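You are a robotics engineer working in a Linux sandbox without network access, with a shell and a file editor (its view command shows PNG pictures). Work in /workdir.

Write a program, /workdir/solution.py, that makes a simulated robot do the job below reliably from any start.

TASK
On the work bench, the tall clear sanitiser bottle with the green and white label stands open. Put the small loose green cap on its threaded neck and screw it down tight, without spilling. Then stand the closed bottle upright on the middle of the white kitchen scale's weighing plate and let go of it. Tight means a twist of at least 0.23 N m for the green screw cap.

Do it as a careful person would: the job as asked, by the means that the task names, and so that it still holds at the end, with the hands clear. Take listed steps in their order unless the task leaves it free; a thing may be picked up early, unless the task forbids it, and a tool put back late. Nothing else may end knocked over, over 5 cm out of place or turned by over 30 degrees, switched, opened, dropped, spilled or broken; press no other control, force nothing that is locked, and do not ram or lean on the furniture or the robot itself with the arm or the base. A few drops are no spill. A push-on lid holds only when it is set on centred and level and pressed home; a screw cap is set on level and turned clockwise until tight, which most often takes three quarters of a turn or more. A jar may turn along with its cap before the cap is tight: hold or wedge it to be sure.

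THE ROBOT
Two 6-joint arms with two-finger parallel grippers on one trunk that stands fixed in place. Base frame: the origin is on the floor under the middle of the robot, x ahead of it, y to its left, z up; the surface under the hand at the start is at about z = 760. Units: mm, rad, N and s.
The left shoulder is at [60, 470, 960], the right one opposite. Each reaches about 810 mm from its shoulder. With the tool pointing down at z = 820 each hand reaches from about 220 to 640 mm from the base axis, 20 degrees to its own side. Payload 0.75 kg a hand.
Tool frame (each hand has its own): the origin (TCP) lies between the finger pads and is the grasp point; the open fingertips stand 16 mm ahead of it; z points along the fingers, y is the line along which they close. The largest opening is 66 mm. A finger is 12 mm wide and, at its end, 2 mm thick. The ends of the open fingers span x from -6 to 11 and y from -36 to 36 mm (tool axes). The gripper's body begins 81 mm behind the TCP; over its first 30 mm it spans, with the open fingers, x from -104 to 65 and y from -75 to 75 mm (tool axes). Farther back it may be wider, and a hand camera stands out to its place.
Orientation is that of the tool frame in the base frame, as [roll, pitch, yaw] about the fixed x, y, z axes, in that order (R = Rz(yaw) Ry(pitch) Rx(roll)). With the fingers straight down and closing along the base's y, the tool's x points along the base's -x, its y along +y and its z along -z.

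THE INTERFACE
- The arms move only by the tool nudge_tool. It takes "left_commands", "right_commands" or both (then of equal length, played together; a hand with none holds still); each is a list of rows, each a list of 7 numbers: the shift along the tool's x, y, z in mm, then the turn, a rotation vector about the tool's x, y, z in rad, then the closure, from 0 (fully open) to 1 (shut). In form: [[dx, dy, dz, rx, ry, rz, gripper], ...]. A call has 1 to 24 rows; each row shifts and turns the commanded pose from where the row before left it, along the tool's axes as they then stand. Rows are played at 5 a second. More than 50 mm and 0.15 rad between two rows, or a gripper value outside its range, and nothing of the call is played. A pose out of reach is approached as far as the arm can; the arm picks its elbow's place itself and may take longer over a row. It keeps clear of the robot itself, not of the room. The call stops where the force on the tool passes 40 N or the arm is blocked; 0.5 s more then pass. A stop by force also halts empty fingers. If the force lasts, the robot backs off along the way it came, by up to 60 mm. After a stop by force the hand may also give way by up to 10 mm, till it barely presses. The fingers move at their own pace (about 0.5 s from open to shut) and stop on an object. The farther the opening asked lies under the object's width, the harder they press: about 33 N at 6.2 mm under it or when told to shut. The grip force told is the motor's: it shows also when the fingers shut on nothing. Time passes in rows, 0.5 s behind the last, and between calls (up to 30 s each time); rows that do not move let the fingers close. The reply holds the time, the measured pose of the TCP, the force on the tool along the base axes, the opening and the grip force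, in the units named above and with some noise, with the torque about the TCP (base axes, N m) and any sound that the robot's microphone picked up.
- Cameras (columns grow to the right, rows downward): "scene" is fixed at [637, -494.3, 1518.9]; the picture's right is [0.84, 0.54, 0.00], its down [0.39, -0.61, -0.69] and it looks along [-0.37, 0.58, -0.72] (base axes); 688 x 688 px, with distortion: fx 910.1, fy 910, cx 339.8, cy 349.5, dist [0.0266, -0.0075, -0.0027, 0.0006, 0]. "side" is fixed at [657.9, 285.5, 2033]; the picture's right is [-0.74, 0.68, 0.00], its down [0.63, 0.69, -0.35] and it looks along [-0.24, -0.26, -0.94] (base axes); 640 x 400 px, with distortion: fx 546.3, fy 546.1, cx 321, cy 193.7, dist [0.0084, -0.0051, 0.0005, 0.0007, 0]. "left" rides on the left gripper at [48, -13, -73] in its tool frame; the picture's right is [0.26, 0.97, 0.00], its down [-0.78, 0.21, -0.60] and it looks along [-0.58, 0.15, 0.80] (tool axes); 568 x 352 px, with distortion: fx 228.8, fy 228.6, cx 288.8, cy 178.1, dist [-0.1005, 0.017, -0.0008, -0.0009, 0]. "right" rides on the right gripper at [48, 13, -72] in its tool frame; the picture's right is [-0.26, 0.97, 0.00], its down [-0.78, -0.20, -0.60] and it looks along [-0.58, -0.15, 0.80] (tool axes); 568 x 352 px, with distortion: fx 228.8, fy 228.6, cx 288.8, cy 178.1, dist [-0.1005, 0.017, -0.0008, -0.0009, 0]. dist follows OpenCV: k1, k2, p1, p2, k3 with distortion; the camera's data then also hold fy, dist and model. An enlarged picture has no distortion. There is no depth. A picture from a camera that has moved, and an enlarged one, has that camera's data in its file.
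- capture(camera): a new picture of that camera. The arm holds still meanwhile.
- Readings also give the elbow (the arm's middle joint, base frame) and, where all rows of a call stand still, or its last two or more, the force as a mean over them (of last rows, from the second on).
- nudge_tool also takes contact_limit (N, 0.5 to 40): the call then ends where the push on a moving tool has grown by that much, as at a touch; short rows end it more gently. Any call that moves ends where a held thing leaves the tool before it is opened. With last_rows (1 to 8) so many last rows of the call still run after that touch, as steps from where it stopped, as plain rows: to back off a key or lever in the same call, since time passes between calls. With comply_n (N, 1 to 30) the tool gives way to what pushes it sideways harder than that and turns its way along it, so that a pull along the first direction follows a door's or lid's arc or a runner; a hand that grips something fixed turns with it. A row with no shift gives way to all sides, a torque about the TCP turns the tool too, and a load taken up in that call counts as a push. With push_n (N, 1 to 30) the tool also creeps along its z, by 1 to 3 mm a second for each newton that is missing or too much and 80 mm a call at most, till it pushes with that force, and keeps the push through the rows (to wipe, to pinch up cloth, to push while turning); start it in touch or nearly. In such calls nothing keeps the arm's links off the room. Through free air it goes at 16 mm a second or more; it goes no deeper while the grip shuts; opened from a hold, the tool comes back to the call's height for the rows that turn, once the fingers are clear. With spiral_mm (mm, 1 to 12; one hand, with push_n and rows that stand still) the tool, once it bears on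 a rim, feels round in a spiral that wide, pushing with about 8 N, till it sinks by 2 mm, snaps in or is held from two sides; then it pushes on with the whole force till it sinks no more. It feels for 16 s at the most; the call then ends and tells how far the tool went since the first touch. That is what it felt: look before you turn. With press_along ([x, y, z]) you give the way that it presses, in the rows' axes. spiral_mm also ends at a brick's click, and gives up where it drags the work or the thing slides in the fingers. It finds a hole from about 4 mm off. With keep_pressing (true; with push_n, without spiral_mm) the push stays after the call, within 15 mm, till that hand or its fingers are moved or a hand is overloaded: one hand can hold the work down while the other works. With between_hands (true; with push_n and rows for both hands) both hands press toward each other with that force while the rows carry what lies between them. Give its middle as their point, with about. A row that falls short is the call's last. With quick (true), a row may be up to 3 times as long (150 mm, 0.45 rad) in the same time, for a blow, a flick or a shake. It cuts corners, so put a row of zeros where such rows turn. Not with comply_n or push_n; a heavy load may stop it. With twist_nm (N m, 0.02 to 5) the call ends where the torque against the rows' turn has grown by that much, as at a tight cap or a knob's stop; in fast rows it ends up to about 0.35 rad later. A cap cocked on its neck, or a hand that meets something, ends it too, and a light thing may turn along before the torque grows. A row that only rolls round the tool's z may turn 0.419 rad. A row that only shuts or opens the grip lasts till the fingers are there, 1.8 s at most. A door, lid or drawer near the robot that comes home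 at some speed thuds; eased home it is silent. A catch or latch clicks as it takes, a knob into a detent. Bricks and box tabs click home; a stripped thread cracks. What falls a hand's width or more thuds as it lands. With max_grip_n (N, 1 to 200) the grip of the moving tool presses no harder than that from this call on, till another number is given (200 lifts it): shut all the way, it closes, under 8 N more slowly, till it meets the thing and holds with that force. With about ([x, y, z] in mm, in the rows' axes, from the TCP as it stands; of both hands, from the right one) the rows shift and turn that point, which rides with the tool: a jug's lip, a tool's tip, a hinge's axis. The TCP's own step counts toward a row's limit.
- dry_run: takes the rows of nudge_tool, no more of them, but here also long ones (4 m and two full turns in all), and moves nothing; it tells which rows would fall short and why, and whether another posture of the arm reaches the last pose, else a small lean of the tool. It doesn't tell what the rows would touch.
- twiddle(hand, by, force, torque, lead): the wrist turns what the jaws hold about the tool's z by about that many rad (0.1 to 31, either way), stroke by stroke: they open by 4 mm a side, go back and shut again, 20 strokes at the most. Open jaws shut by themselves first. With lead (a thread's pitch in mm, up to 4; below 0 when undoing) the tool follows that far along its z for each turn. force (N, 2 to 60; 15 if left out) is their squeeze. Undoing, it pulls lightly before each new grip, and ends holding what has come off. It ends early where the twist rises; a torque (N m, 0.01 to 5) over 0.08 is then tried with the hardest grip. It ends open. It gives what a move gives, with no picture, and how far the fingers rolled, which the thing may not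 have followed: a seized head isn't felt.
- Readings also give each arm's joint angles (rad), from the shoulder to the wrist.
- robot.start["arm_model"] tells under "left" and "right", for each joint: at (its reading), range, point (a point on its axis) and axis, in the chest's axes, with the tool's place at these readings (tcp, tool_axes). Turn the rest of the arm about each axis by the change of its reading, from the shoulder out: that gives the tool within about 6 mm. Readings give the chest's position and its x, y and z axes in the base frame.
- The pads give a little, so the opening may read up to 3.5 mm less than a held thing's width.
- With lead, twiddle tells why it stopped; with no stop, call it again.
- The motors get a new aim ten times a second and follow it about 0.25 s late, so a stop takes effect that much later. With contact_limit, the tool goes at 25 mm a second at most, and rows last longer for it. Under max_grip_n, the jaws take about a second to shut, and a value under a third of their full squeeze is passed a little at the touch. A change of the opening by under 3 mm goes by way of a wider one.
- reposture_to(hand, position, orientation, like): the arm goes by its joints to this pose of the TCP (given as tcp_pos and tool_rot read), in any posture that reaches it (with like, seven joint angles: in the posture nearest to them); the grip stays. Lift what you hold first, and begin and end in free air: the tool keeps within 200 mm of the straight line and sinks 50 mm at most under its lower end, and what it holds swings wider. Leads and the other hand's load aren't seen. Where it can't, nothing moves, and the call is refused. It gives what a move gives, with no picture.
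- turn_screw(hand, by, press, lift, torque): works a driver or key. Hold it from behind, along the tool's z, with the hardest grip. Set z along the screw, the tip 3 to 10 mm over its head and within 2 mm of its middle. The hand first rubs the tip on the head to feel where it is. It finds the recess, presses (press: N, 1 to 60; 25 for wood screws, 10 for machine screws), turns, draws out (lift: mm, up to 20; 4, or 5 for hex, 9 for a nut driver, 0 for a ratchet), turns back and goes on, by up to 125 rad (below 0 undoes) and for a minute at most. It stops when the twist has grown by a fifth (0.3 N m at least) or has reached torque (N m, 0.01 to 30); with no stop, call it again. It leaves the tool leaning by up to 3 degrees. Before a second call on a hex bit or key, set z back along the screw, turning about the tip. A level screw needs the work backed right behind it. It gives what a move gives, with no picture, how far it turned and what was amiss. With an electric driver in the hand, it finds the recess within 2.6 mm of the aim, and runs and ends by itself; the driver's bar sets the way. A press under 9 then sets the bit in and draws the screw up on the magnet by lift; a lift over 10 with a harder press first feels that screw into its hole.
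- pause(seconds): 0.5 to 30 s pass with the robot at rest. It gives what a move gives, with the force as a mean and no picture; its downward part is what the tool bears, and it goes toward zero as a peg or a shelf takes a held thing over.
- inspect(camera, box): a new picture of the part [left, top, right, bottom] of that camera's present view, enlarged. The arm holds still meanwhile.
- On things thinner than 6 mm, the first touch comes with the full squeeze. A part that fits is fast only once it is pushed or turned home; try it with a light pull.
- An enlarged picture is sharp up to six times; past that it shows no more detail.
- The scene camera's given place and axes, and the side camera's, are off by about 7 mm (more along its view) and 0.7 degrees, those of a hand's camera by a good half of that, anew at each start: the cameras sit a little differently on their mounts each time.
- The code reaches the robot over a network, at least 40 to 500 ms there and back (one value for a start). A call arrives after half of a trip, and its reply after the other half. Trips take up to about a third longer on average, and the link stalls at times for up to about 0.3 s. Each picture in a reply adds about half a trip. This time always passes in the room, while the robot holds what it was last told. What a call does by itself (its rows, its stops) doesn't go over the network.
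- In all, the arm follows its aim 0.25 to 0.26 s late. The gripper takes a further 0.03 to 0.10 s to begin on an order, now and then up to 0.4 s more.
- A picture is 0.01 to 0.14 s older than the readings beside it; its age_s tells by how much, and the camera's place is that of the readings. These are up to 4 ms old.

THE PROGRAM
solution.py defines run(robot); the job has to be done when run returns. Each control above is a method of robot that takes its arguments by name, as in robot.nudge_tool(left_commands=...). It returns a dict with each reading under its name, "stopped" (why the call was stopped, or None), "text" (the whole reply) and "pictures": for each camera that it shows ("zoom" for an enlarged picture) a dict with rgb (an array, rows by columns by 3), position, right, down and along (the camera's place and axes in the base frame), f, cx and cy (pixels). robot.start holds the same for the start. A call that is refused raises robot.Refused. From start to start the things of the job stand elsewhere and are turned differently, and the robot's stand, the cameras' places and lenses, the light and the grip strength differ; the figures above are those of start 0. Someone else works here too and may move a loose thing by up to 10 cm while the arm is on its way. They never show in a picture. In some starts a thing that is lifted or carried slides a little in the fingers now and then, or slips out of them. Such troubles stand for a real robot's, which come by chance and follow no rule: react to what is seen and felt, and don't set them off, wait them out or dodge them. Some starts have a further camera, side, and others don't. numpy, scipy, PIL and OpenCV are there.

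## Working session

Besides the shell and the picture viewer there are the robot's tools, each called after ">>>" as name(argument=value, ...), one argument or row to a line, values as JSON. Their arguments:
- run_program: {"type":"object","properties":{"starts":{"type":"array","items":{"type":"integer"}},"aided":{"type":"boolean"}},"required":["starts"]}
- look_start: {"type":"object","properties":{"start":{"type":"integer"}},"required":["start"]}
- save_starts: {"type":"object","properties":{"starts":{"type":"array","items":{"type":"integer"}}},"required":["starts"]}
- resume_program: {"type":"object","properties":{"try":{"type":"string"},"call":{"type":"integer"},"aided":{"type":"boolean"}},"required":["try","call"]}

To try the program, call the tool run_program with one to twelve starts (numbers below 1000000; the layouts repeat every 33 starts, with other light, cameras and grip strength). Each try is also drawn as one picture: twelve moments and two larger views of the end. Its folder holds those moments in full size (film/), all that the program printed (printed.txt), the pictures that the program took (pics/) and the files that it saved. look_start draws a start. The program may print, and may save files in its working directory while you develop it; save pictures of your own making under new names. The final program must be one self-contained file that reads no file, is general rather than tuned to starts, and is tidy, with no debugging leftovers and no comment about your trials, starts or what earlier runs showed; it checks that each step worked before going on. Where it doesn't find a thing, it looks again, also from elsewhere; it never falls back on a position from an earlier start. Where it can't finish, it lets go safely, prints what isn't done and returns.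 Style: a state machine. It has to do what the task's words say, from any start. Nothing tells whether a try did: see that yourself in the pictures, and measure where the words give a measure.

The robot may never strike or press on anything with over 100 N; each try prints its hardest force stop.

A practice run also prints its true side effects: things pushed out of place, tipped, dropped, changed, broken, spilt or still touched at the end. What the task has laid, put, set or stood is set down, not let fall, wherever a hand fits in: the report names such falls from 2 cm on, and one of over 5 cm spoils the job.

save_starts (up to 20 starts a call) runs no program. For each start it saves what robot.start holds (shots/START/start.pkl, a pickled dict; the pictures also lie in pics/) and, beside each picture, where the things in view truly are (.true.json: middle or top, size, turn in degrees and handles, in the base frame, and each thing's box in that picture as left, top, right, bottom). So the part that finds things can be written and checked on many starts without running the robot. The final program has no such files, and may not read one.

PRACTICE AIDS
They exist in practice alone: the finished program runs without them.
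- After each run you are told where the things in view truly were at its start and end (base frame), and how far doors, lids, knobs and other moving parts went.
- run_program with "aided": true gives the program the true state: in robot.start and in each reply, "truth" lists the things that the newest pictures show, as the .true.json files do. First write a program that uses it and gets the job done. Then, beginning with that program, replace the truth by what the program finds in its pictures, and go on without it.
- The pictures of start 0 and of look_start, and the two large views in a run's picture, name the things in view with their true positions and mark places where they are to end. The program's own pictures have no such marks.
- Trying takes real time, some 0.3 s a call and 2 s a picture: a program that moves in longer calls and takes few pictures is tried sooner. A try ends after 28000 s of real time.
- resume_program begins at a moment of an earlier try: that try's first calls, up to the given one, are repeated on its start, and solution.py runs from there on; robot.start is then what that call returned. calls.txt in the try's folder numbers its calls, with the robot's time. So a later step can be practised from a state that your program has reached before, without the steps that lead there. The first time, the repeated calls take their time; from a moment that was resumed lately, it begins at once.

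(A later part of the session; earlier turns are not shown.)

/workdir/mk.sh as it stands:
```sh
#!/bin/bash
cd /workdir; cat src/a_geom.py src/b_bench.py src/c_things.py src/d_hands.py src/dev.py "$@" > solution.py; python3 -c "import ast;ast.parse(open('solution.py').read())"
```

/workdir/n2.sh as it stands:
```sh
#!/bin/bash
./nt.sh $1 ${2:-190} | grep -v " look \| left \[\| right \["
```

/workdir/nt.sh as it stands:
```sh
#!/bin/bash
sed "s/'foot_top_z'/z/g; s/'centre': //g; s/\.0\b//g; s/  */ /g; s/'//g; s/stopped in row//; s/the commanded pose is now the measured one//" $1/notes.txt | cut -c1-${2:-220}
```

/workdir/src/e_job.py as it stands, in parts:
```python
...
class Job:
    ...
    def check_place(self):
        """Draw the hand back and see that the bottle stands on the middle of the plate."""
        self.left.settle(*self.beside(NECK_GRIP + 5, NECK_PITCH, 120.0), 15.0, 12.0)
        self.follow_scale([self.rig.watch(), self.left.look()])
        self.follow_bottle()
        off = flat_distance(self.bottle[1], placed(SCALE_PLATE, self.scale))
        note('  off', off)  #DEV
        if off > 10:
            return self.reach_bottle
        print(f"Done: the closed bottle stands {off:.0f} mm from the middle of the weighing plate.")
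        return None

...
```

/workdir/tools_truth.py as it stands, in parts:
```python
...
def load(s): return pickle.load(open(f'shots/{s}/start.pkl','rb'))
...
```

```bash
cd /workdir && for s in 41 43 45 49 53 56 57 60 63; do echo "#### $s"; ./n2.sh runs/013_start$s 150 | grep  "STOP\|!!!!\|== \|spiral\|sunk\|spot\|yaw\|on neck\|off" | sed 's/| T.*//' | tr '\n' ';' | sed 's/== //g' | cut -c1-2500; echo; done
```

```text
#### 41
[0 0s] get_ready ;[2 8s] survey ;[6 11s] reach_bottle ;[22 35s] shift_bottle ;[22 35s] spot [290. -40. 760.];[37 51s] hold_bottle ;[45 61s] pick_cap ;[45 61s] yaw -0.15 27.91 [ 29 17 5 17 33 38 20 10 8 26 33 14 -8 -18 -7 3 -6];[63 81s] set_cap_on ;[85 107s] sunk to 163.46;[85 107s] screw_cap ;[90 113s] cap on neck [288.3 -37.8 925.6] [ 0.9 -0.7 -0. ] 0.75 [ 0.3 1.1 165.6] ;[108 135s] cap on neck [289.5 -37.8 924.7] [-1.5 1.4 0. ] 0.74 [ 1.6 1.1 164.7] ;[125 155s] cap on neck [289.5 -36.9 923.3] [-3.2 1.3 0. ] 0.73 [ 1.6 2. 163.3] ;[139 175s] check_cap ;[147 182s] cap on neck [289.4 -36.4 921.7] [-0.6 2.1 0. ] 0.86 [ -0.2 0.2 161.8] ;[148 187s] reach_bottle ;[154 192s] carry_bottle ;[171 217s] check_place ;[177 220s] off 12.5;[177 220s] reach_bottle ;[189 236s] carry_bottle ;[205 254s] check_place ;[211 257s] off 5.09;

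#### 43
[0 0s] get_ready ;[2 8s] survey ;[6 11s] reach_bottle ;[18 26s] shift_bottle ;[18 26s] spot [330. -60. 760.];[33 42s] hold_bottle ;[41 50s] pick_cap ;[41 50s] yaw 0.9 28.75 [45 31 28 12 7 21 23 11 5 29 25 30 13 2 19 25 15];[62 70s] set_cap_on ;[84 92s] sunk to 163.41;[84 92s] screw_cap ;[89 97s] cap on neck [332. -61.3 925.3] [-1.6 0.8 0. ] 0.75 [ 0.3 0.1 165.3] ;[106 114s] cap on neck [332.6 -60.1 923.7] [ 1.6 0.2 -0. ] 0.76 [ 1. 1.3 163.7] ;[123 132s] cap on neck [333.3 -59.5 921.7] [ 2.1 -0.4 -0. ] 0.83 [ 1.7 1.9 161.7] ;[131 143s] check_cap ;[139 149s] cap on neck [333.1 -60.3 921. ] [ 0.5 -1.1 0. ] 0.92 [ -0.2 0.1 161. ] ;[140 153s] reach_bottle ;[147 160s] carry_bottle ;[163 179s] check_place ;[169 182s] off 2.63;

#### 45
[0 0s] get_ready ;[2 8s] survey ;[6 10s] reach_bottle ;[20 23s] shift_bottle ;[20 23s] spot [300. -60. 760.];[36 38s] hold_bottle ;[44 45s] pick_cap ;[44 45s] yaw -0 20.22 [ 22 17 17 12 8 15 20 14 10 -2 -12 -10 -11 -12 0 11 1];[64 60s] set_cap_on ;[86 77s] sunk to 163.99;[86 77s] screw_cap ;[91 81s] cap on neck [299.5 -61.2 926.9] [ 1.1 -0.1 -0. ] 0.74 [ -0.2 0.3 166.9] ;[108 96s] cap on neck [301.4 -58.7 925.5] [-2.4 0.8 0. ] 0.75 [ 1.7 2.8 165.5] ;[127 112s] cap on neck [302.1 -59.7 924. ] [-2.3 1.2 -0. ] 0.75 [ 2.5 1.8 164. ] ;[138 124s] check_cap ;[146 130s] cap on neck [301.8 -60.8 924.4] [1.7 2.6 0. ] 0.82 [ 0.8 -1. 164.5] ;[147 133s] reach_bottle ;[154 138s] carry_bottle ;[169 153s] check_place ;[175 156s] off 7.18;

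#### 49
[0 0s] get_ready ;[2 7s] survey ;[6 10s] reach_bottle ;[16 21s] shift_bottle ;[16 21s] spot [300. -40. 760.];[32 36s] hold_bottle ;[38 41s] pick_cap ;[38 41s] yaw -0.45 21.83 [ 25 16 5 10 21 21 15 -3 -13 -10 -7 -12 -10 2 16 16 2];[62 59s] set_cap_on ;[84 76s] sunk to 165.05;[84 76s] screw_cap ;[89 80s] cap on neck [302. -48.3 926.3] [ 0.7 -0.2 -0. ] 0.73 [ 0.8 0.7 166.3] ;[107 96s] cap on neck [303.1 -47.8 924.6] [ 0.4 -0.1 -0. ] 0.75 [ 1.9 1.3 164.6] ;[124 110s] cap on neck [303.5 -47.6 922.8] [ 0.4 -1.1 0. ] 0.74 [ 2.3 1.4 162.8] ;[141 128s] check_cap ;[149 134s] cap on neck [303.3 -47.8 922. ] [ 1. 0.1 -0. ] 0.79 [ -0.1 0.3 162. ] ;[150 136s] reach_bottle ;[156 141s] carry_bottle ;[170 155s] check_place ;[176 158s] off 8.12;

#### 53
[0 0s] get_ready ;[2 7s] survey ;[6 9s] reach_bottle ;[22 25s] shift_bottle ;[22 25s] spot [ 300. -100. 760.];[37 38s] hold_bottle ;[47 48s] pick_cap ;[47 48s] yaw 1.35 27.34 [31 15 19 5 12 9 21 7 11 12 21 15 -6 -4 10 10 -3];[67 64s] set_cap_on ;[91 86s] sunk to 159.83;[91 86s] screw_cap ;[96 90s] cap on neck [ 301.7 -102.9 923.1] [ 2.9 -1.5 0. ] 0.75 [ -0.8 -0.5 163.1] ;[114 106s] cap on neck [ 302.3 -102.1 921.5] [ 4.6 -2.3 0. ] 0.77 [ -0.2 0.3 161.5] ;[131 122s] cap on neck [ 302.7 -102.5 919.8] [ 4.5 -2.6 0. ] 0.77 [ 0.2 -0.1 159.8] ;[143 135s] check_cap ;[151 141s] cap on neck [ 302.3 -102.6 919.5] [ 2.5 -1.9 -0. ] 0.84 [ -0.6 -1.9 159.5] ;[152 145s] reach_bottle ;[158 150s] carry_bottle ;[174 166s] check_place ;[180 169s] off 6.43;

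#### 56
[0 0s] get_ready ;[2 9s] survey ;[6 12s] reach_bottle ;[16 27s] shift_bottle ;[16 27s] spot [300. -50. 760.];[32 48s] hold_bottle ;[39 57s] pick_cap ;[39 57s] yaw -0 19.29 [ 15 14 19 19 10 12 19 14 16 5 -6 -11 -9 -12 -8 0 -3];[63 85s] set_cap_on ;[85 112s] sunk to 165.58;[85 112s] screw_cap ;[90 118s] cap on neck [299.1 -52.1 927.1] [-0.2 -0.1 0. ] 0.72 [ -0.2 0.1 167.1] ;[107 140s] cap on neck [300.3 -51.1 926. ] [-1.2 0.6 0. ] 0.73 [ 1. 1.1 166. ] ;[126 163s] cap on neck [300.3 -50.4 925. ] [-2.2 0.4 0. ] 0.71 [ 1. 1.8 165. ] ;[135 177s] check_cap ;[143 185s] cap on neck [299.4 -50.6 923. ] [2.5 0.5 0. ] 0.8 [ 0.7 0.6 163. ] ;[144 190s] reach_bottle ;[148 193s] carry_bottle ;[163 216s] check_place ;[169 220s] off 4.23;

#### 57
[0 0s] get_ready ;[2 6s] survey ;[6 9s] reach_bottle ;[16 20s] shift_bottle ;[16 20s] spot [ 290. -130. 760.];[32 35s] hold_bottle ;[38 41s] pick_cap ;[38 41s] yaw -0 23 [ 32 21 8 4 13 6 23 7 12 9 20 17 -4 -16 -3 7 -3];[55 54s] set_cap_on ;[76 72s] sunk to 166.06;[76 72s] screw_cap ;[81 76s] cap on neck [ 287. -135.9 927.3] [-0.1 -0.5 0. ] 0.7 [ 1.2 0.6 167.3] ;[98 92s] cap on neck [ 287.7 -135.2 925.5] [-0.9 -0. 0. ] 0.73 [ 1.9 1.4 165.4] ;[116 107s] cap on neck [ 289. -134.9 923.7] [-0.6 0.2 0. ] 0.71 [ 3.2 1.6 163.7] ;[125 118s] check_cap ;[133 124s] cap on neck [ 288.3 -135.3 923.2] [0.1 0.2 0. ] 0.79 [ 0.2 0.4 163.2] ;[134 126s] reach_bottle ;[143 134s] carry_bottle ;[147 138s] STOP nudge_tool  1 (left hand): the held thing left the tool; ;[147 138s] !!!!  1 (left hand): the held thing left the tool; ;[147 138s] start_over ;[151 143s] survey ;[156 149s] reach_bottle ;[166 160s] carry_bottle ;[181 178s] check_place ;[187 181s] off 2.83;

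#### 60
[0 0s] get_ready ;[2 8s] survey ;[6 11s] reach_bottle ;[18 25s] shift_bottle ;[18 25s] spot [300. -40. 760.];[33 42s] hold_bottle ;[39 48s] pick_cap ;[39 48s] yaw -0 23.91 [33 20 30 13 16 18 24 15 11 15 28 21 -4 7 18 15 -2];[59 66s] set_cap_on ;[79 86s] sunk to 176.48;[80 98s] STOP nudge_tool  10 (right hand): it sank and bears again, or is held from two sides; ;[80 98s] spiral [2.3, 2.6, -8.6];[83 98s] sunk to 163.54;[83 98s] screw_cap ;[88 102s] cap on neck [302.2 -45.5 927. ] [-0.7 0.6 -0. ] 0.74 [ 1.1 0.4 167. ] ;[105 120s] cap on neck [301.6 -45.2 926.3] [-2.3 1. -0. ] 0.73 [ 0.5 0.7 166.3] ;[123 138s] cap on neck [302.9 -44.4 924.5] [-1.2 1. -0. ] 0.72 [ 1.8 1.5 164.5] ;[138 157s] check_cap ;[146 164s] cap on neck [302.4 -44.8 923.3] [ 0.3 -0.7 -0. ] 0.84 [ 0.9 0.8 163.3] ;[147 167s] reach_bottle ;[152 170s] carry_bottle ;[158 179s] STOP nudge_tool  10 (left hand): the held thing left the tool; ;[158 179s] !!!!  10 (left hand): the held thing left the tool; ;[158 179s] start_over ;[162 185s] survey ;[167 190s] reach_bottle ;[179 203s] carry_bottle ;[194 221s] check_place ;[200 224s] off 5.4;

#### 63
[0 0s] get_ready ;[2 8s] survey ;[6 10s] reach_bottle ;[19 24s] shift_bottle ;[19 24s] spot [340. -70. 760.];[36 41s] hold_bottle ;[45 49s] pick_cap ;[45 49s] yaw -0 25.44 [ 37 23 15 12 10 23 25 13 -5 8 15 11 -5 -11 5 13 4];[67 66s] set_cap_on ;[89 84s] sunk to 163.93;[89 84s] screw_cap ;[94 89s] cap on neck [339. -73. 925.5] [-0.3 -0.7 0. ] 0.71 [ -0.1 0.2 165.5] ;[113 106s] cap on neck [338.6 -72.9 923.7] [-0.2 -0.2 0. ] 0.73 [ -0.5 0.3 163.7] ;[130 121s] cap on neck [339. -73. 922.3] [-1.2 -0.7 0. ] 0.72 [ -0.2 0.2 162.3] ;[142 135s] check_cap ;[150 141s] cap on neck [338.3 -72.7 921.5] [ 0.3 0.7 -0. ] 0.82 [ -0.4 0.3 161.5] ;[151 143s] reach_bottle ;[156 146s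] carry_bottle ;[171 163s] check_place ;[177 166s] off 1.98;
```

```bash
cd /workdir && cat > t_jumps.py <<'E'
import pickle,sys,glob,numpy as np
for run in sys.argv[1:]:
    d=pickle.load(open(run+'/rec.pkl','rb'))
    last={}
    out=[]
    prevw={}
    for k,(n,kw,r) in enumerate([(0,0,d['start'])]+d['calls']):
        if not isinstance(r,dict): continue
        for t in r.get('truth') or []:
            key=t['name']
            c=np.array(t.get('centre',[0,0,0]),float)
            if sum(u['name']==key for u in r['truth'])>1: continue
            if key in last and np.linalg.norm(c-last[key])>8:
                dl=np.linalg.norm(np.array(r['left_tcp_pos'])-c); dr=np.linalg.norm(np.array(r['right_tcp_pos'])-c)
                held=(r['left_gripper_force']>5 and dl<110) or (r['right_gripper_force']>5 and dr<40)
                if not held: out.append(f"[{k} {r.get('t')}s {key} {last[key]}->{c} tilt {t.get('tilt')} dl {dl:.0f} dr {dr:.0f}]")
            last[key]=c
    print(run, *out, sep='\n   ')
E
python3 t_jumps.py runs/013_*; python3 - <<'E'
import pickle
d=pickle.load(open('/workdir/runs/013_start41/rec.pkl','rb'))
print([t['name'] for t in d['start']['truth']])
E
```

```text
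runs/013_start40
   [23 32.7s sanitiser refill bottle [ 406. -119.  863.]->[348. -94. 848.] tilt 0 dl 107 dr 299]
   [163 189.8s sanitiser refill bottle [344. -94. 848.]->[355. -92. 850.] tilt 4 dl 112 dr 300]
   [163 189.8s green screw cap [344. -94. 930.]->[360. -90. 932.] tilt 4 dl 32 dr 250]
runs/013_start41
runs/013_start43
runs/013_start45
runs/013_start49
runs/013_start53
runs/013_start56
runs/013_start57
runs/013_start60
   [158 179.2s sanitiser refill bottle [301. -46. 884.]->[329. -10. 848.] tilt 0 dl 131 dr 356]
runs/013_start63
['sanitiser refill bottle', 'kitchen scale pan', 'green screw cap', 'small orange pump', 'white spray button', 'clear spray cover', 'pink spray button', 'clear spray cover', 'orange pump top', 'white spray top', 'kitchen scale', 'pink spray top', 'kitchen scale tare button', 'large white pump head', 'small orange-topped lotion bottle', 'small white-topped spray bottle']
```

```bash
cd /workdir && ./nt.sh runs/013_start41 200 | sed -n '/carry_bottle/,$p' | grep -v " look " | cut -c1-200 | head -70
```

```text
[154 192s] == carry_bottle | T [[290, -43, 848], -5, 0, [760, 936]] [[290, -43, 930], -170, 0, [922, 938]]
[155 192s] scale again [470.2 210.1 778. ] [ 0. 0. -0.4] 1
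[156 196s] gripped 28.1 32.8
[157 198s] left [ 0.3 -1.3 -8.8] 1.09
[158 200s] left [0.5 0.2 0.3] 0.24
[159 200s] held bottle [289.7 -44.3 791.5] 0.42 was [288.6 -41.3 794.6] 27.9 | T [[291, -41, 883], -5, 1, [794, 972]] [[292, -42, 964], -170, 1, [956, 973]]
[160 206s] left [ 0.4 -1.2 4.7] 2.16
[161 207s] left [ 0.6 0.4 -2.3] 0.43
[162 207s] held bottle [471.7 208.7 788.8] 0.39 was [468.3 211.9 789.2] 27.9 | T [[471, 216, 880], -5, 3, [790, 970]] [[473, 213, 962], -170, 3, [953, 971]]
[164 207s] scale again [470.2 210.1 778. ] [ 0. 0. -0.4] 0.68
[166 212s] down [-0.2 0.9 0.5]
[167 213s] down [ 0.8 0.5 -2.1]
[168 214s] down [ 1.7 -0.1 -3.5]
[169 215s] down [ 1.4 -0.1 -3.8]
[171 217s] open [-0.6 -1.1 -5.2]
[171 217s] == check_place | T [[470, 222, 866], -5, 0, [778, 954]] [[470, 222, 948], -170, 0, [940, 956]]
[172 220s] left [-0.3 -1.4 2.5] 0.99
[174 220s] scale again [469.9 209.6 778. ] [ 0. 0. -0.3] 0.91
[177 220s] bottle [469. 222.1 778. ] 0.91 18
[177 220s] off 12.5
[177 220s] == reach_bottle | T [[470, 222, 866], -5, 0, [778, 954]] [[470, 222, 948], -170, 0, [940, 956]]
[178 225s] left [ 0.4 -0.6 2.3] 0.27
[181 225s] bottle [469. 222.2 778. ] 0.93 18
[182 229s] left [1.1 3.2 1.1] 0.41
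[183 230s] left [ 0.9 -1. -0.2] 0.24
[185 230s] bottle [469.4 220.4 778. ] 0.81 18
[186 234s] left [ 0.6 -0. -0.2] 0.36
[188 234s] bottle [471. 218.2 778. ] 0.68 18
[189 236s] left [ 0.8 -0.3 0.2] 0.15
[189 236s] == carry_bottle | T [[470, 222, 866], -5, 0, [778, 954]] [[470, 222, 948], -170, 0, [940, 956]]
[190 236s] scale again [470.2 210.2 778. ] [ 0. 0. -0.4] 0.93
[191 238s] gripped 27.2 32.8
[192 240s] left [-1.3 -0.1 -8.7] 1.02
[193 241s] left [ 0.5 -0. 1.5] 0.12
[194 241s] held bottle [470.1 217.6 793.3] 0.44 was [471.4 218.6 795.9] 27.2 | T [[471, 221, 884], -5, 0, [796, 972]] [[471, 222, 966], -170, 0, [958, 974]]
[195 243s] left [-0.3 0.6 0.9] 0.48
[196 243s] held bottle [470.1 211.8 796.2] 0.44 was [471. 211. 795.6] 27.2 | T [[471, 215, 887], -5, 0, [799, 975]] [[471, 215, 968], -171, 0, [960, 977]]
[198 243s] scale again [470.2 210.1 778. ] [ 0. 0. -0.3] 0.66
[200 248s] down [-0.3 -0.5 3.6]
[201 250s] down [-1.7 -1.1 -0.2]
[202 251s] down [ 0.4 -0.4 -2.8]
[203 252s] down [ 1.5 -0.1 -2.9]
[205 254s] open [-0.1 0.5 -5.4]
[205 254s] == check_place | T [[473, 213, 866], -6, 0, [778, 954]] [[473, 213, 948], -171, 0, [940, 956]]
[206 257s] left [ 3.6 -0.5 6.3] 1.02
[208 257s] scale again [469.9 209.7 778. ] [ 0. 0. -0.3] 0.92
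[211 257s] bottle [472.8 213.9 778. ] 0.94 18
[211 257s] off 5.09
```

```bash
cd /workdir && sed -i 's/        if off > 10:/        if off > 15:/' src/e_job.py && ./mk.sh src/e_job.py
```

```text
(no output)
```

>>> run_program(
  starts=[67,68,69,70,71,72,75,77,79,80,81,83],
  aided=true,
)

```text
start 67: the program ran to its end; ended at 245 s after 221 calls; force stops 0; side effects: none; picture: runs/014_start67/film.png
truly, at the start (base frame, mm): sanitiser refill bottle middle [416.0, -96.0, 848.0], turned -50.0 degrees; kitchen scale pan top [470.0, 112.0, 778.0], turned 180.0 degrees; kitchen scale tare button middle [415.0, 216.0, 779.0], slid to -0.0 (shut 0.0, open 2.0); kitchen scale middle [470.0, 130.0, 769.0], turned 180.0 degrees; pink spray button middle [570.0, -130.0, 871.0], slid to -0.0 (shut 0.0, open 5.0); clear spray cover middle [570.0, -130.0, 867.0], turned -170.0 degrees; pink spray top middle [570.0, -130.0, 813.0], turned -170.0 degrees; small orange pump middle [575.0, -215.0, 871.0], slid to -0.0 (shut 0.0, open 6.0); green screw cap middle [430.0, -190.0, 768.0], turned 180.0 degrees; white spray button middle [570.0, -300.0, 871.0], slid to -0.0 (shut 0.0, open 5.0); clear spray cover middle [570.0, -300.0, 867.0], turned 165.0 degrees; small pink-topped spray bottle middle [570.0, -130.0, 805.0], turned -170.0 degrees; orange pump top middle [570.0, -215.0, 812.0], turned 4.0 degrees; large white pump head middle [581.0, -440.0, 992.0], slid to -0.0 (shut 0.0, open 14.0); white spray top middle [570.0, -300.0, 813.0], turned 165.0 degrees; blue spray button middle [720.0, -10.0, 871.0], slid to -0.0 (shut 0.0, open 5.0)
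truly, at the end (base frame, mm): sanitiser refill bottle middle [472.0, 110.0, 866.0], turned -57.0 degrees; kitchen scale pan top [470.0, 112.0, 778.0], turned 180.0 degrees; green screw cap middle [472.0, 110.0, 948.0], turned 116.0 degrees; kitchen scale tare button middle [415.0, 216.0, 779.0], slid to -0.0 (shut 0.0, open 2.0); kitchen scale middle [470.0, 130.0, 769.0], turned 180.0 degrees; pink spray button middle [570.0, -130.0, 871.0], slid to -0.0 (shut 0.0, open 5.0); clear spray cover middle [570.0, -130.0, 867.0], turned -170.0 degrees; pink spray top middle [570.0, -130.0, 813.0], turned -170.0 degrees; small orange pump middle [575.0, -215.0, 871.0], slid to -0.0 (shut 0.0, open 6.0); orange pump top middle [570.0, -215.0, 812.0], turned 4.0 degrees; blue spray button middle [720.0, -10.0, 871.0], slid to -0.0 (shut 0.0, open 5.0); clear spray cover middle [720.0, -10.0, 867.0], turned 180.0 degrees; blue spray top middle [720.0, -10.0, 813.0], turned 180.0 degrees; white spray button middle [570.0, -300.0, 871.0], slid to -0.0 (shut 0.0, open 5.0); small pink-topped spray bottle middle [570.0, -130.0, 805.0], turned -170.0 degrees; clear spray cover middle [570.0, -300.0, 867.0], turned 165.0 degrees
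truly, parts that move: kitchen scale tare button slides from 0 (shut) to 2 (open) mm: -0 at the start, -0 to -0 on the way, -0 at the end; pink spray button slides from 0 (shut) to 5 (open) mm: -0 at the start, -0 to -0 on the way, -0 at the end; small orange pump slides from 0 (shut) to 6 (open) mm: -0 at the start, -0 to -0 on the way, -0 at the end; white spray button slides from 0 (shut) to 5 (open) mm: -0 at the start, -0 to -0 on the way, -0 at the end; large white pump head slides from 0 (shut) to 14 (open) mm: -0 at the start, -0 to -0 on the way, -0 at the end; blue spray button slides from 0 (shut) to 5 (open) mm: -0 at the start, -0 to -0 on the way, -0 at the end
carry_bottle: stopped in row 10 (left hand): the held thing left the tool; the commanded pose is now the measured one
Done: the closed bottle stands 2 mm from the middle of the weighing plate.

start 68: the program ran to its end; ended at 169 s after 177 calls; force stops 0; side effects: none; picture: runs/014_start68/film.png
truly, at the start (base frame, mm): sanitiser refill bottle middle [356.0, -33.0, 848.0], turned -10.0 degrees; kitchen scale pan top [470.0, 112.0, 778.0], turned -180.0 degrees; green screw cap middle [430.0, -190.0, 768.0], turned -180.0 degrees; pink spray button middle [570.0, -130.0, 871.0], slid to -0.0 (shut 0.0, open 5.0); clear spray cover middle [570.0, -130.0, 867.0], turned -170.0 degrees; small orange pump middle [575.0, -215.0, 871.0], slid to -0.0 (shut 0.0, open 6.0); pink spray top middle [570.0, -130.0, 813.0], turned -170.0 degrees; orange pump top middle [570.0, -215.0, 812.0], turned 4.0 degrees; white spray button middle [570.0, -300.0, 871.0], slid to -0.0 (shut 0.0, open 5.0); clear spray cover middle [570.0, -300.0, 867.0], turned 165.0 degrees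; small pink-topped spray bottle middle [570.0, -130.0, 805.0], turned -170.0 degrees; white spray top middle [570.0, -300.0, 813.0], turned 165.0 degrees; small orange-topped lotion bottle middle [570.0, -215.0, 805.0], turned 4.0 degrees; small white-topped spray bottle middle [570.0, -300.0, 805.0], turned 165.0 degrees; kitchen scale tare button middle [415.0, 216.0, 779.0], slid to -0.0 (shut 0.0, open 2.0); kitchen scale middle [470.0, 130.0, 769.0], turned -180.0 degrees
truly, at the end (base frame, mm): sanitiser refill bottle middle [473.0, 112.0, 866.0], turned -10.0 degrees; kitchen scale pan top [470.0, 112.0, 778.0], turned 180.0 degrees; green screw cap middle [473.0, 112.0, 948.0], turned -161.0 degrees; kitchen scale tare button middle [415.0, 216.0, 779.0], slid to -0.0 (shut 0.0, open 2.0); kitchen scale middle [470.0, 130.0, 769.0], turned 180.0 degrees; large white pump head middle [581.0, -440.0, 992.0], slid to -0.0 (shut 0.0, open 14.0); white spray button middle [570.0, -300.0, 871.0], slid to -0.0 (shut 0.0, open 5.0); clear spray cover middle [570.0, -300.0, 867.0], turned 165.0 degrees; small orange pump middle [575.0, -215.0, 871.0], slid to -0.0 (shut 0.0, open 6.0); large white pump top middle [585.0, -445.0, 869.0], turned -146.0 degrees; white spray top middle [570.0, -300.0, 813.0], turned 165.0 degrees; orange pump top middle [570.0, -215.0, 812.0], turned 4.0 degrees; pink spray button middle [570.0, -130.0, 871.0], slid to -0.0 (shut 0.0, open 5.0); clear spray cover middle [570.0, -130.0, 867.0], turned -170.0 degrees; small white-topped spray bottle middle [570.0, -300.0, 805.0], turned 165.0 degrees; pink spray top middle [570.0, -130.0, 813.0], turned -170.0 degrees
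truly, parts that move: pink spray button slides from 0 (shut) to 5 (open) mm: -0 at the start, -0 to -0 on the way, -0 at the end; small orange pump slides from 0 (shut) to 6 (open) mm: -0 at the start, -0 to -0 on the way, -0 at the end; white spray button slides from 0 (shut) to 5 (open) mm: -0 at the start, -0 to -0 on the way, -0 at the end; kitchen scale tare button slides from 0 (shut) to 2 (open) mm: -0 at the start, -0 to -0 on the way, -0 at the end; large white pump head slides from 0 (shut) to 14 (open) mm: -0 at the start, -0 to -0 on the way, -0 at the end; blue spray button slides from 0 (shut) to 5 (open) mm: -0 at the start, -0 to -0 on the way, -0 at the end
Done: the closed bottle stands 2 mm from the middle of the weighing plate.

start 69: the program ran to its end; ended at 173 s after 196 calls; force stops 0; side effects: none; picture: runs/014_start69/film.png
truly, at the start (base frame, mm): sanitiser refill bottle middle [394.0, -57.0, 848.0], turned -169.0 degrees; kitchen scale pan top [520.0, 162.0, 778.0], turned 180.0 degrees; green screw cap middle [480.0, -140.0, 768.0], turned 180.0 degrees; kitchen scale tare button middle [465.0, 266.0, 779.0], slid to -0.0 (shut 0.0, open 2.0); small orange pump middle [625.0, -165.0, 871.0], slid to -0.0 (shut 0.0, open 6.0); kitchen scale middle [520.0, 180.0, 769.0], turned 180.0 degrees; white spray button middle [620.0, -250.0, 871.0], slid to -0.0 (shut 0.0, open 5.0); clear spray cover middle [620.0, -250.0, 867.0], turned 165.0 degrees; pink spray button middle [620.0, -80.0, 871.0], slid to -0.0 (shut 0.0, open 5.0); clear spray cover middle [620.0, -80.0, 867.0], turned -170.0 degrees; large white pump head middle [631.0, -390.0, 992.0], slid to -0.0 (shut 0.0, open 14.0); orange pump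 top middle [620.0, -165.0, 812.0], turned 4.0 degrees; white spray top middle [620.0, -250.0, 813.0], turned 165.0 degrees; pink spray top middle [620.0, -80.0, 813.0], turned -170.0 degrees; large white pump top middle [635.0, -395.0, 869.0], turned -146.0 degrees
truly, at the end (base frame, mm): sanitiser refill bottle middle [523.0, 155.0, 866.0], turned -168.0 degrees; kitchen scale pan top [520.0, 162.0, 778.0], turned 180.0 degrees; green screw cap middle [523.0, 155.0, 948.0], turned 49.0 degrees; kitchen scale tare button middle [465.0, 266.0, 779.0], slid to -0.0 (shut 0.0, open 2.0); kitchen scale middle [520.0, 180.0, 769.0], turned 180.0 degrees; large white pump head middle [631.0, -390.0, 992.0], slid to -0.0 (shut 0.0, open 14.0); large white pump top middle [635.0, -395.0, 869.0], turned -146.0 degrees; white spray button middle [620.0, -250.0, 871.0], slid to -0.0 (shut 0.0, open 5.0); clear spray cover middle [620.0, -250.0, 867.0], turned 165.0 degrees; white spray top middle [620.0, -250.0, 813.0], turned 165.0 degrees; blue spray button middle [770.0, 40.0, 871.0], slid to -0.0 (shut 0.0, open 5.0); clear spray cover middle [770.0, 40.0, 867.0], turned 180.0 degrees; small orange pump middle [625.0, -165.0, 871.0], slid to -0.0 (shut 0.0, open 6.0); blue spray top middle [770.0, 40.0, 813.0], turned 180.0 degrees; orange pump top middle [620.0, -165.0, 812.0], turned 4.0 degrees; large white-topped pump bottle middle [635.0, -395.0, 858.0], turned -146.0 degrees
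truly, parts that move: kitchen scale tare button slides from 0 (shut) to 2 (open) mm: -0 at the start, -0 to -0 on the way, -0 at the end; small orange pump slides from 0 (shut) to 6 (open) mm: -0 at the start, -0 to -0 on the way, -0 at the end; white spray button slides from 0 (shut) to 5 (open) mm: -0 at the start, -0 to -0 on the way, -0 at the end; pink spray button slides from 0 (shut) to 5 (open) mm: -0 at the start, -0 to -0 on the way, -0 at the end; large white pump head slides from 0 (shut) to 14 (open) mm: -0 at the start, -0 to -0 on the way, -0 at the end; blue spray button slides from 0 (shut) to 5 (open) mm: -0 at the start, -0 to -0 on the way, -0 at the end
Done: the closed bottle stands 4 mm from the middle of the weighing plate.

start 70: the program ran to its end; ended at 221 s after 186 calls; force stops 0; side effects: none; picture: runs/014_start70/film.png
truly, at the start (base frame, mm): sanitiser refill bottle middle [390.0, -86.0, 848.0], turned -81.0 degrees; kitchen scale pan top [520.0, 162.0, 778.0], turned -180.0 degrees; green screw cap middle [480.0, -140.0, 768.0], turned -180.0 degrees; kitchen scale tare button middle [465.0, 266.0, 779.0], slid to -0.0 (shut 0.0, open 2.0); small orange pump middle [625.0, -165.0, 871.0], slid to -0.0 (shut 0.0, open 6.0); white spray button middle [620.0, -250.0, 871.0], slid to -0.0 (shut 0.0, open 5.0); clear spray cover middle [620.0, -250.0, 867.0], turned 165.0 degrees; pink spray button middle [620.0, -80.0, 871.0], slid to -0.0 (shut 0.0, open 5.0); clear spray cover middle [620.0, -80.0, 867.0], turned -170.0 degrees; kitchen scale middle [520.0, 180.0, 769.0], turned -180.0 degrees; orange pump top middle [620.0, -165.0, 812.0], turned 4.0 degrees; white spray top middle [620.0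, -250.0, 813.0], turned 165.0 degrees; large white pump head middle [631.0, -390.0, 992.0], slid to -0.0 (shut 0.0, open 14.0); pink spray top middle [620.0, -80.0, 813.0], turned -170.0 degrees; small orange-topped lotion bottle middle [620.0, -165.0, 805.0], turned 4.0 degrees; large white pump top middle [635.0, -395.0, 869.0], turned -146.0 degrees
truly, at the end (base frame, mm): sanitiser refill bottle middle [526.0, 166.0, 866.0], turned -76.0 degrees; kitchen scale pan top [520.0, 162.0, 778.0], turned -180.0 degrees; green screw cap middle [526.0, 166.0, 948.0], turned 82.0 degrees; kitchen scale tare button middle [465.0, 266.0, 779.0], slid to -0.0 (shut 0.0, open 2.0); kitchen scale middle [520.0, 180.0, 769.0], turned -180.0 degrees; large white pump head middle [631.0, -390.0, 992.0], slid to -0.0 (shut 0.0, open 14.0); large white pump top middle [635.0, -395.0, 869.0], turned -146.0 degrees; white spray button middle [620.0, -250.0, 871.0], slid to -0.0 (shut 0.0, open 5.0); clear spray cover middle [620.0, -250.0, 867.0], turned 165.0 degrees; white spray top middle [620.0, -250.0, 813.0], turned 165.0 degrees; blue spray button middle [770.0, 40.0, 871.0], slid to -0.0 (shut 0.0, open 5.0); clear spray cover middle [770.0, 40.0, 867.0], turned 180.0 degrees; small orange pump middle [625.0, -165.0, 871.0], slid to -0.0 (shut 0.0, open 6.0); blue spray top middle [770.0, 40.0, 813.0], turned 180.0 degrees; orange pump top middle [620.0, -165.0, 812.0], turned 4.0 degrees; large white-topped pump bottle middle [635.0, -395.0, 858.0], turned -146.0 degrees
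truly, parts that move: kitchen scale tare button slides from 0 (shut) to 2 (open) mm: -0 at the start, -0 to -0 on the way, -0 at the end; small orange pump slides from 0 (shut) to 6 (open) mm: -0 at the start, -0 to -0 on the way, -0 at the end; white spray button slides from 0 (shut) to 5 (open) mm: -0 at the start, -0 to -0 on the way, -0 at the end; pink spray button slides from 0 (shut) to 5 (open) mm: -0 at the start, -0 to -0 on the way, -0 at the end; large white pump head slides from 0 (shut) to 14 (open) mm: -0 at the start, -0 to -0 on the way, -0 at the end; blue spray button slides from 0 (shut) to 5 (open) mm: -0 at the start, -0 to -0 on the way, -0 at the end
Done: the closed bottle stands 8 mm from the middle of the weighing plate.

start 71: the program ran to its end; ended at 167 s after 176 calls; force stops 0; side effects: none; picture: runs/014_start71/film.png
truly, at the start (base frame, mm): sanitiser refill bottle middle [470.0, -54.0, 848.0], turned -130.0 degrees; kitchen scale pan top [470.0, 112.0, 778.0], turned 180.0 degrees; small orange pump middle [575.0, -215.0, 871.0], slid to -0.0 (shut 0.0, open 6.0); pink spray button middle [570.0, -130.0, 871.0], slid to -0.0 (shut 0.0, open 5.0); clear spray cover middle [570.0, -130.0, 867.0], turned -170.0 degrees; green screw cap middle [430.0, -190.0, 768.0], turned 180.0 degrees; white spray button middle [570.0, -300.0, 871.0], slid to -0.0 (shut 0.0, open 5.0); orange pump top middle [570.0, -215.0, 812.0], turned 4.0 degrees; clear spray cover middle [570.0, -300.0, 867.0], turned 165.0 degrees; pink spray top middle [570.0, -130.0, 813.0], turned -170.0 degrees; white spray top middle [570.0, -300.0, 813.0], turned 165.0 degrees; kitchen scale middle [470.0, 130.0, 769.0], turned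 180.0 degrees; kitchen scale tare button middle [415.0, 216.0, 779.0], slid to -0.0 (shut 0.0, open 2.0); small orange-topped lotion bottle middle [570.0, -215.0, 805.0], turned 4.0 degrees; small pink-topped spray bottle middle [570.0, -130.0, 805.0], turned -170.0 degrees; large white pump head middle [581.0, -440.0, 992.0], slid to -0.0 (shut 0.0, open 14.0)
truly, at the end (base frame, mm): sanitiser refill bottle middle [475.0, 110.0, 866.0], turned -127.0 degrees; kitchen scale pan top [470.0, 112.0, 778.0], turned 180.0 degrees; green screw cap middle [475.0, 110.0, 948.0], turned -99.0 degrees; kitchen scale tare button middle [415.0, 216.0, 779.0], slid to -0.0 (shut 0.0, open 2.0); kitchen scale middle [470.0, 130.0, 769.0], turned 180.0 degrees; large white pump head middle [581.0, -440.0, 992.0], slid to -0.0 (shut 0.0, open 14.0); white spray button middle [570.0, -300.0, 871.0], slid to -0.0 (shut 0.0, open 5.0); clear spray cover middle [570.0, -300.0, 867.0], turned 165.0 degrees; small orange pump middle [575.0, -215.0, 871.0], slid to -0.0 (shut 0.0, open 6.0); large white pump top middle [585.0, -445.0, 869.0], turned -146.0 degrees; white spray top middle [570.0, -300.0, 813.0], turned 165.0 degrees; orange pump top middle [570.0, -215.0, 812.0], turned 4.0 degrees; pink spray button middle [570.0, -130.0, 871.0], slid to -0.0 (shut 0.0, open 5.0); clear spray cover middle [570.0, -130.0, 867.0], turned -170.0 degrees; small white-topped spray bottle middle [570.0, -300.0, 805.0], turned 165.0 degrees; pink spray top middle [570.0, -130.0, 813.0], turned -170.0 degrees
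truly, parts that move: small orange pump slides from 0 (shut) to 6 (open) mm: -0 at the start, -0 to -0 on the way, -0 at the end; pink spray button slides from 0 (shut) to 5 (open) mm: -0 at the start, -0 to -0 on the way, -0 at the end; white spray button slides from 0 (shut) to 5 (open) mm: -0 at the start, -0 to -0 on the way, -0 at the end; kitchen scale tare button slides from 0 (shut) to 2 (open) mm: -0 at the start, -0 to -0 on the way, -0 at the end; large white pump head slides from 0 (shut) to 14 (open) mm: -0 at the start, -0 to -0 on the way, -0 at the end; blue spray button slides from 0 (shut) to 5 (open) mm: -0 at the start, -0 to -0 on the way, -0 at the end
Done: the closed bottle stands 5 mm from the middle of the weighing plate.

start 72: the program ran to its end; ended at 226 s after 173 calls; force stops 0; side effects: none; picture: runs/014_start72/film.png
truly, at the start (base frame, mm): sanitiser refill bottle middle [438.0, -70.0, 848.0], turned -1.0 degrees; kitchen scale pan top [520.0, 112.0, 778.0], turned -180.0 degrees; kitchen scale tare button middle [465.0, 216.0, 779.0], slid to -0.0 (shut 0.0, open 2.0); kitchen scale middle [520.0, 130.0, 769.0], turned -180.0 degrees; green screw cap middle [480.0, -190.0, 768.0], turned -180.0 degrees; pink spray button middle [620.0, -130.0, 871.0], slid to -0.0 (shut 0.0, open 5.0); clear spray cover middle [620.0, -130.0, 867.0], turned -170.0 degrees; pink spray top middle [620.0, -130.0, 813.0], turned -170.0 degrees; small pink-topped spray bottle middle [620.0, -130.0, 805.0], turned -170.0 degrees; small orange pump middle [625.0, -215.0, 871.0], slid to -0.0 (shut 0.0, open 6.0); orange pump top middle [620.0, -215.0, 812.0], turned 4.0 degrees
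truly, at the end (base frame, mm): sanitiser refill bottle middle [520.0, 111.0, 866.0], turned 2.0 degrees; kitchen scale pan top [520.0, 112.0, 778.0], turned -180.0 degrees; green screw cap middle [520.0, 111.0, 948.0], turned -156.0 degrees; kitchen scale tare button middle [465.0, 216.0, 779.0], slid to -0.0 (shut 0.0, open 2.0); kitchen scale middle [520.0, 130.0, 769.0], turned -180.0 degrees; large white pump head middle [631.0, -440.0, 992.0], slid to -0.0 (shut 0.0, open 14.0); white spray button middle [620.0, -300.0, 871.0], slid to -0.0 (shut 0.0, open 5.0); clear spray cover middle [620.0, -300.0, 867.0], turned 165.0 degrees; small orange pump middle [625.0, -215.0, 871.0], slid to -0.0 (shut 0.0, open 6.0); white spray top middle [620.0, -300.0, 813.0], turned 165.0 degrees; large white pump top middle [635.0, -445.0, 869.0], turned -146.0 degrees; blue spray button middle [770.0, -10.0, 871.0], slid to -0.0 (shut 0.0, open 5.0); clear spray cover middle [770.0, -10.0, 867.0], turned 180.0 degrees; orange pump top middle [620.0, -215.0, 812.0], turned 4.0 degrees; blue spray top middle [770.0, -10.0, 813.0], turned 180.0 degrees; pink spray button middle [620.0, -130.0, 871.0], slid to -0.0 (shut 0.0, open 5.0)
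truly, parts that move: kitchen scale tare button slides from 0 (shut) to 2 (open) mm: -0 at the start, -0 to -0 on the way, -0 at the end; pink spray button slides from 0 (shut) to 5 (open) mm: -0 at the start, -0 to -0 on the way, -0 at the end; small orange pump slides from 0 (shut) to 6 (open) mm: -0 at the start, -0 to -0 on the way, -0 at the end; white spray button slides from 0 (shut) to 5 (open) mm: -0 at the start, -0 to -0 on the way, -0 at the end; large white pump head slides from 0 (shut) to 14 (open) mm: -0 at the start, -0 to -0 on the way, -0 at the end; blue spray button slides from 0 (shut) to 5 (open) mm: -0 at the start, -0 to -0 on the way, -0 at the end
Done: the closed bottle stands 2 mm from the middle of the weighing plate.

start 75: the program ran to its end; ended at 224 s after 244 calls; force stops 0; side effects: none; picture: runs/014_start75/film.png
truly, at the start (base frame, mm): sanitiser refill bottle middle [408.0, -42.0, 848.0], turned 154.0 degrees; kitchen scale pan top [470.0, 112.0, 778.0], turned -180.0 degrees; green screw cap middle [430.0, -190.0, 768.0], turned -180.0 degrees; kitchen scale tare button middle [415.0, 216.0, 779.0], slid to -0.0 (shut 0.0, open 2.0); pink spray button middle [570.0, -130.0, 871.0], slid to -0.0 (shut 0.0, open 5.0); clear spray cover middle [570.0, -130.0, 867.0], turned -170.0 degrees; small orange pump middle [575.0, -215.0, 871.0], slid to -0.0 (shut 0.0, open 6.0); kitchen scale middle [470.0, 130.0, 769.0], turned -180.0 degrees; white spray button middle [570.0, -300.0, 871.0], slid to -0.0 (shut 0.0, open 5.0); pink spray top middle [570.0, -130.0, 813.0], turned -170.0 degrees; orange pump top middle [570.0, -215.0, 812.0], turned 4.0 degrees; clear spray cover middle [570.0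, -300.0, 867.0], turned 165.0 degrees; white spray top middle [570.0, -300.0, 813.0], turned 165.0 degrees; small orange-topped lotion bottle middle [570.0, -215.0, 805.0], turned 4.0 degrees; small pink-topped spray bottle middle [570.0, -130.0, 805.0], turned -170.0 degrees; small white-topped spray bottle middle [570.0, -300.0, 805.0], turned 165.0 degrees
truly, at the end (base frame, mm): sanitiser refill bottle middle [388.0, -27.0, 848.0], turned 159.0 degrees; kitchen scale pan top [470.0, 112.0, 778.0], turned 180.0 degrees; green screw cap middle [388.0, -27.0, 930.0], turned -114.0 degrees; kitchen scale middle [470.0, 130.0, 769.0], turned 180.0 degrees; kitchen scale tare button middle [415.0, 216.0, 779.0], slid to -0.0 (shut 0.0, open 2.0); large white pump head middle [581.0, -440.0, 992.0], slid to -0.0 (shut 0.0, open 14.0); white spray button middle [570.0, -300.0, 871.0], slid to -0.0 (shut 0.0, open 5.0); clear spray cover middle [570.0, -300.0, 867.0], turned 165.0 degrees; small orange pump middle [575.0, -215.0, 871.0], slid to -0.0 (shut 0.0, open 6.0); white spray top middle [570.0, -300.0, 813.0], turned 165.0 degrees; large white pump top middle [585.0, -445.0, 869.0], turned -146.0 degrees; orange pump top middle [570.0, -215.0, 812.0], turned 4.0 degrees; pink spray button middle [570.0, -130.0, 871.0], slid to -0.0 (shut 0.0, open 5.0); clear spray cover middle [570.0, -130.0, 867.0], turned -170.0 degrees; pink spray top middle [570.0, -130.0, 813.0], turned -170.0 degrees; small white-topped spray bottle middle [570.0, -300.0, 805.0], turned 165.0 degrees
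truly, parts that move: kitchen scale tare button slides from 0 (shut) to 2 (open) mm: -0 at the start, -0 to -0 on the way, -0 at the end; pink spray button slides from 0 (shut) to 5 (open) mm: -0 at the start, -0 to -0 on the way, -0 at the end; small orange pump slides from 0 (shut) to 6 (open) mm: -0 at the start, -0 to -0 on the way, -0 at the end; white spray button slides from 0 (shut) to 5 (open) mm: -0 at the start, -0 to -0 on the way, -0 at the end; large white pump head slides from 0 (shut) to 14 (open) mm: -0 at the start, -0 to -0 on the way, -0 at the end; blue spray button slides from 0 (shut) to 5 (open) mm: -0 at the start, -0 to -0 on the way, -0 at the end
shift_bottle: stopped in row 1 (left hand): the held thing left the tool; the commanded pose is now the measured one
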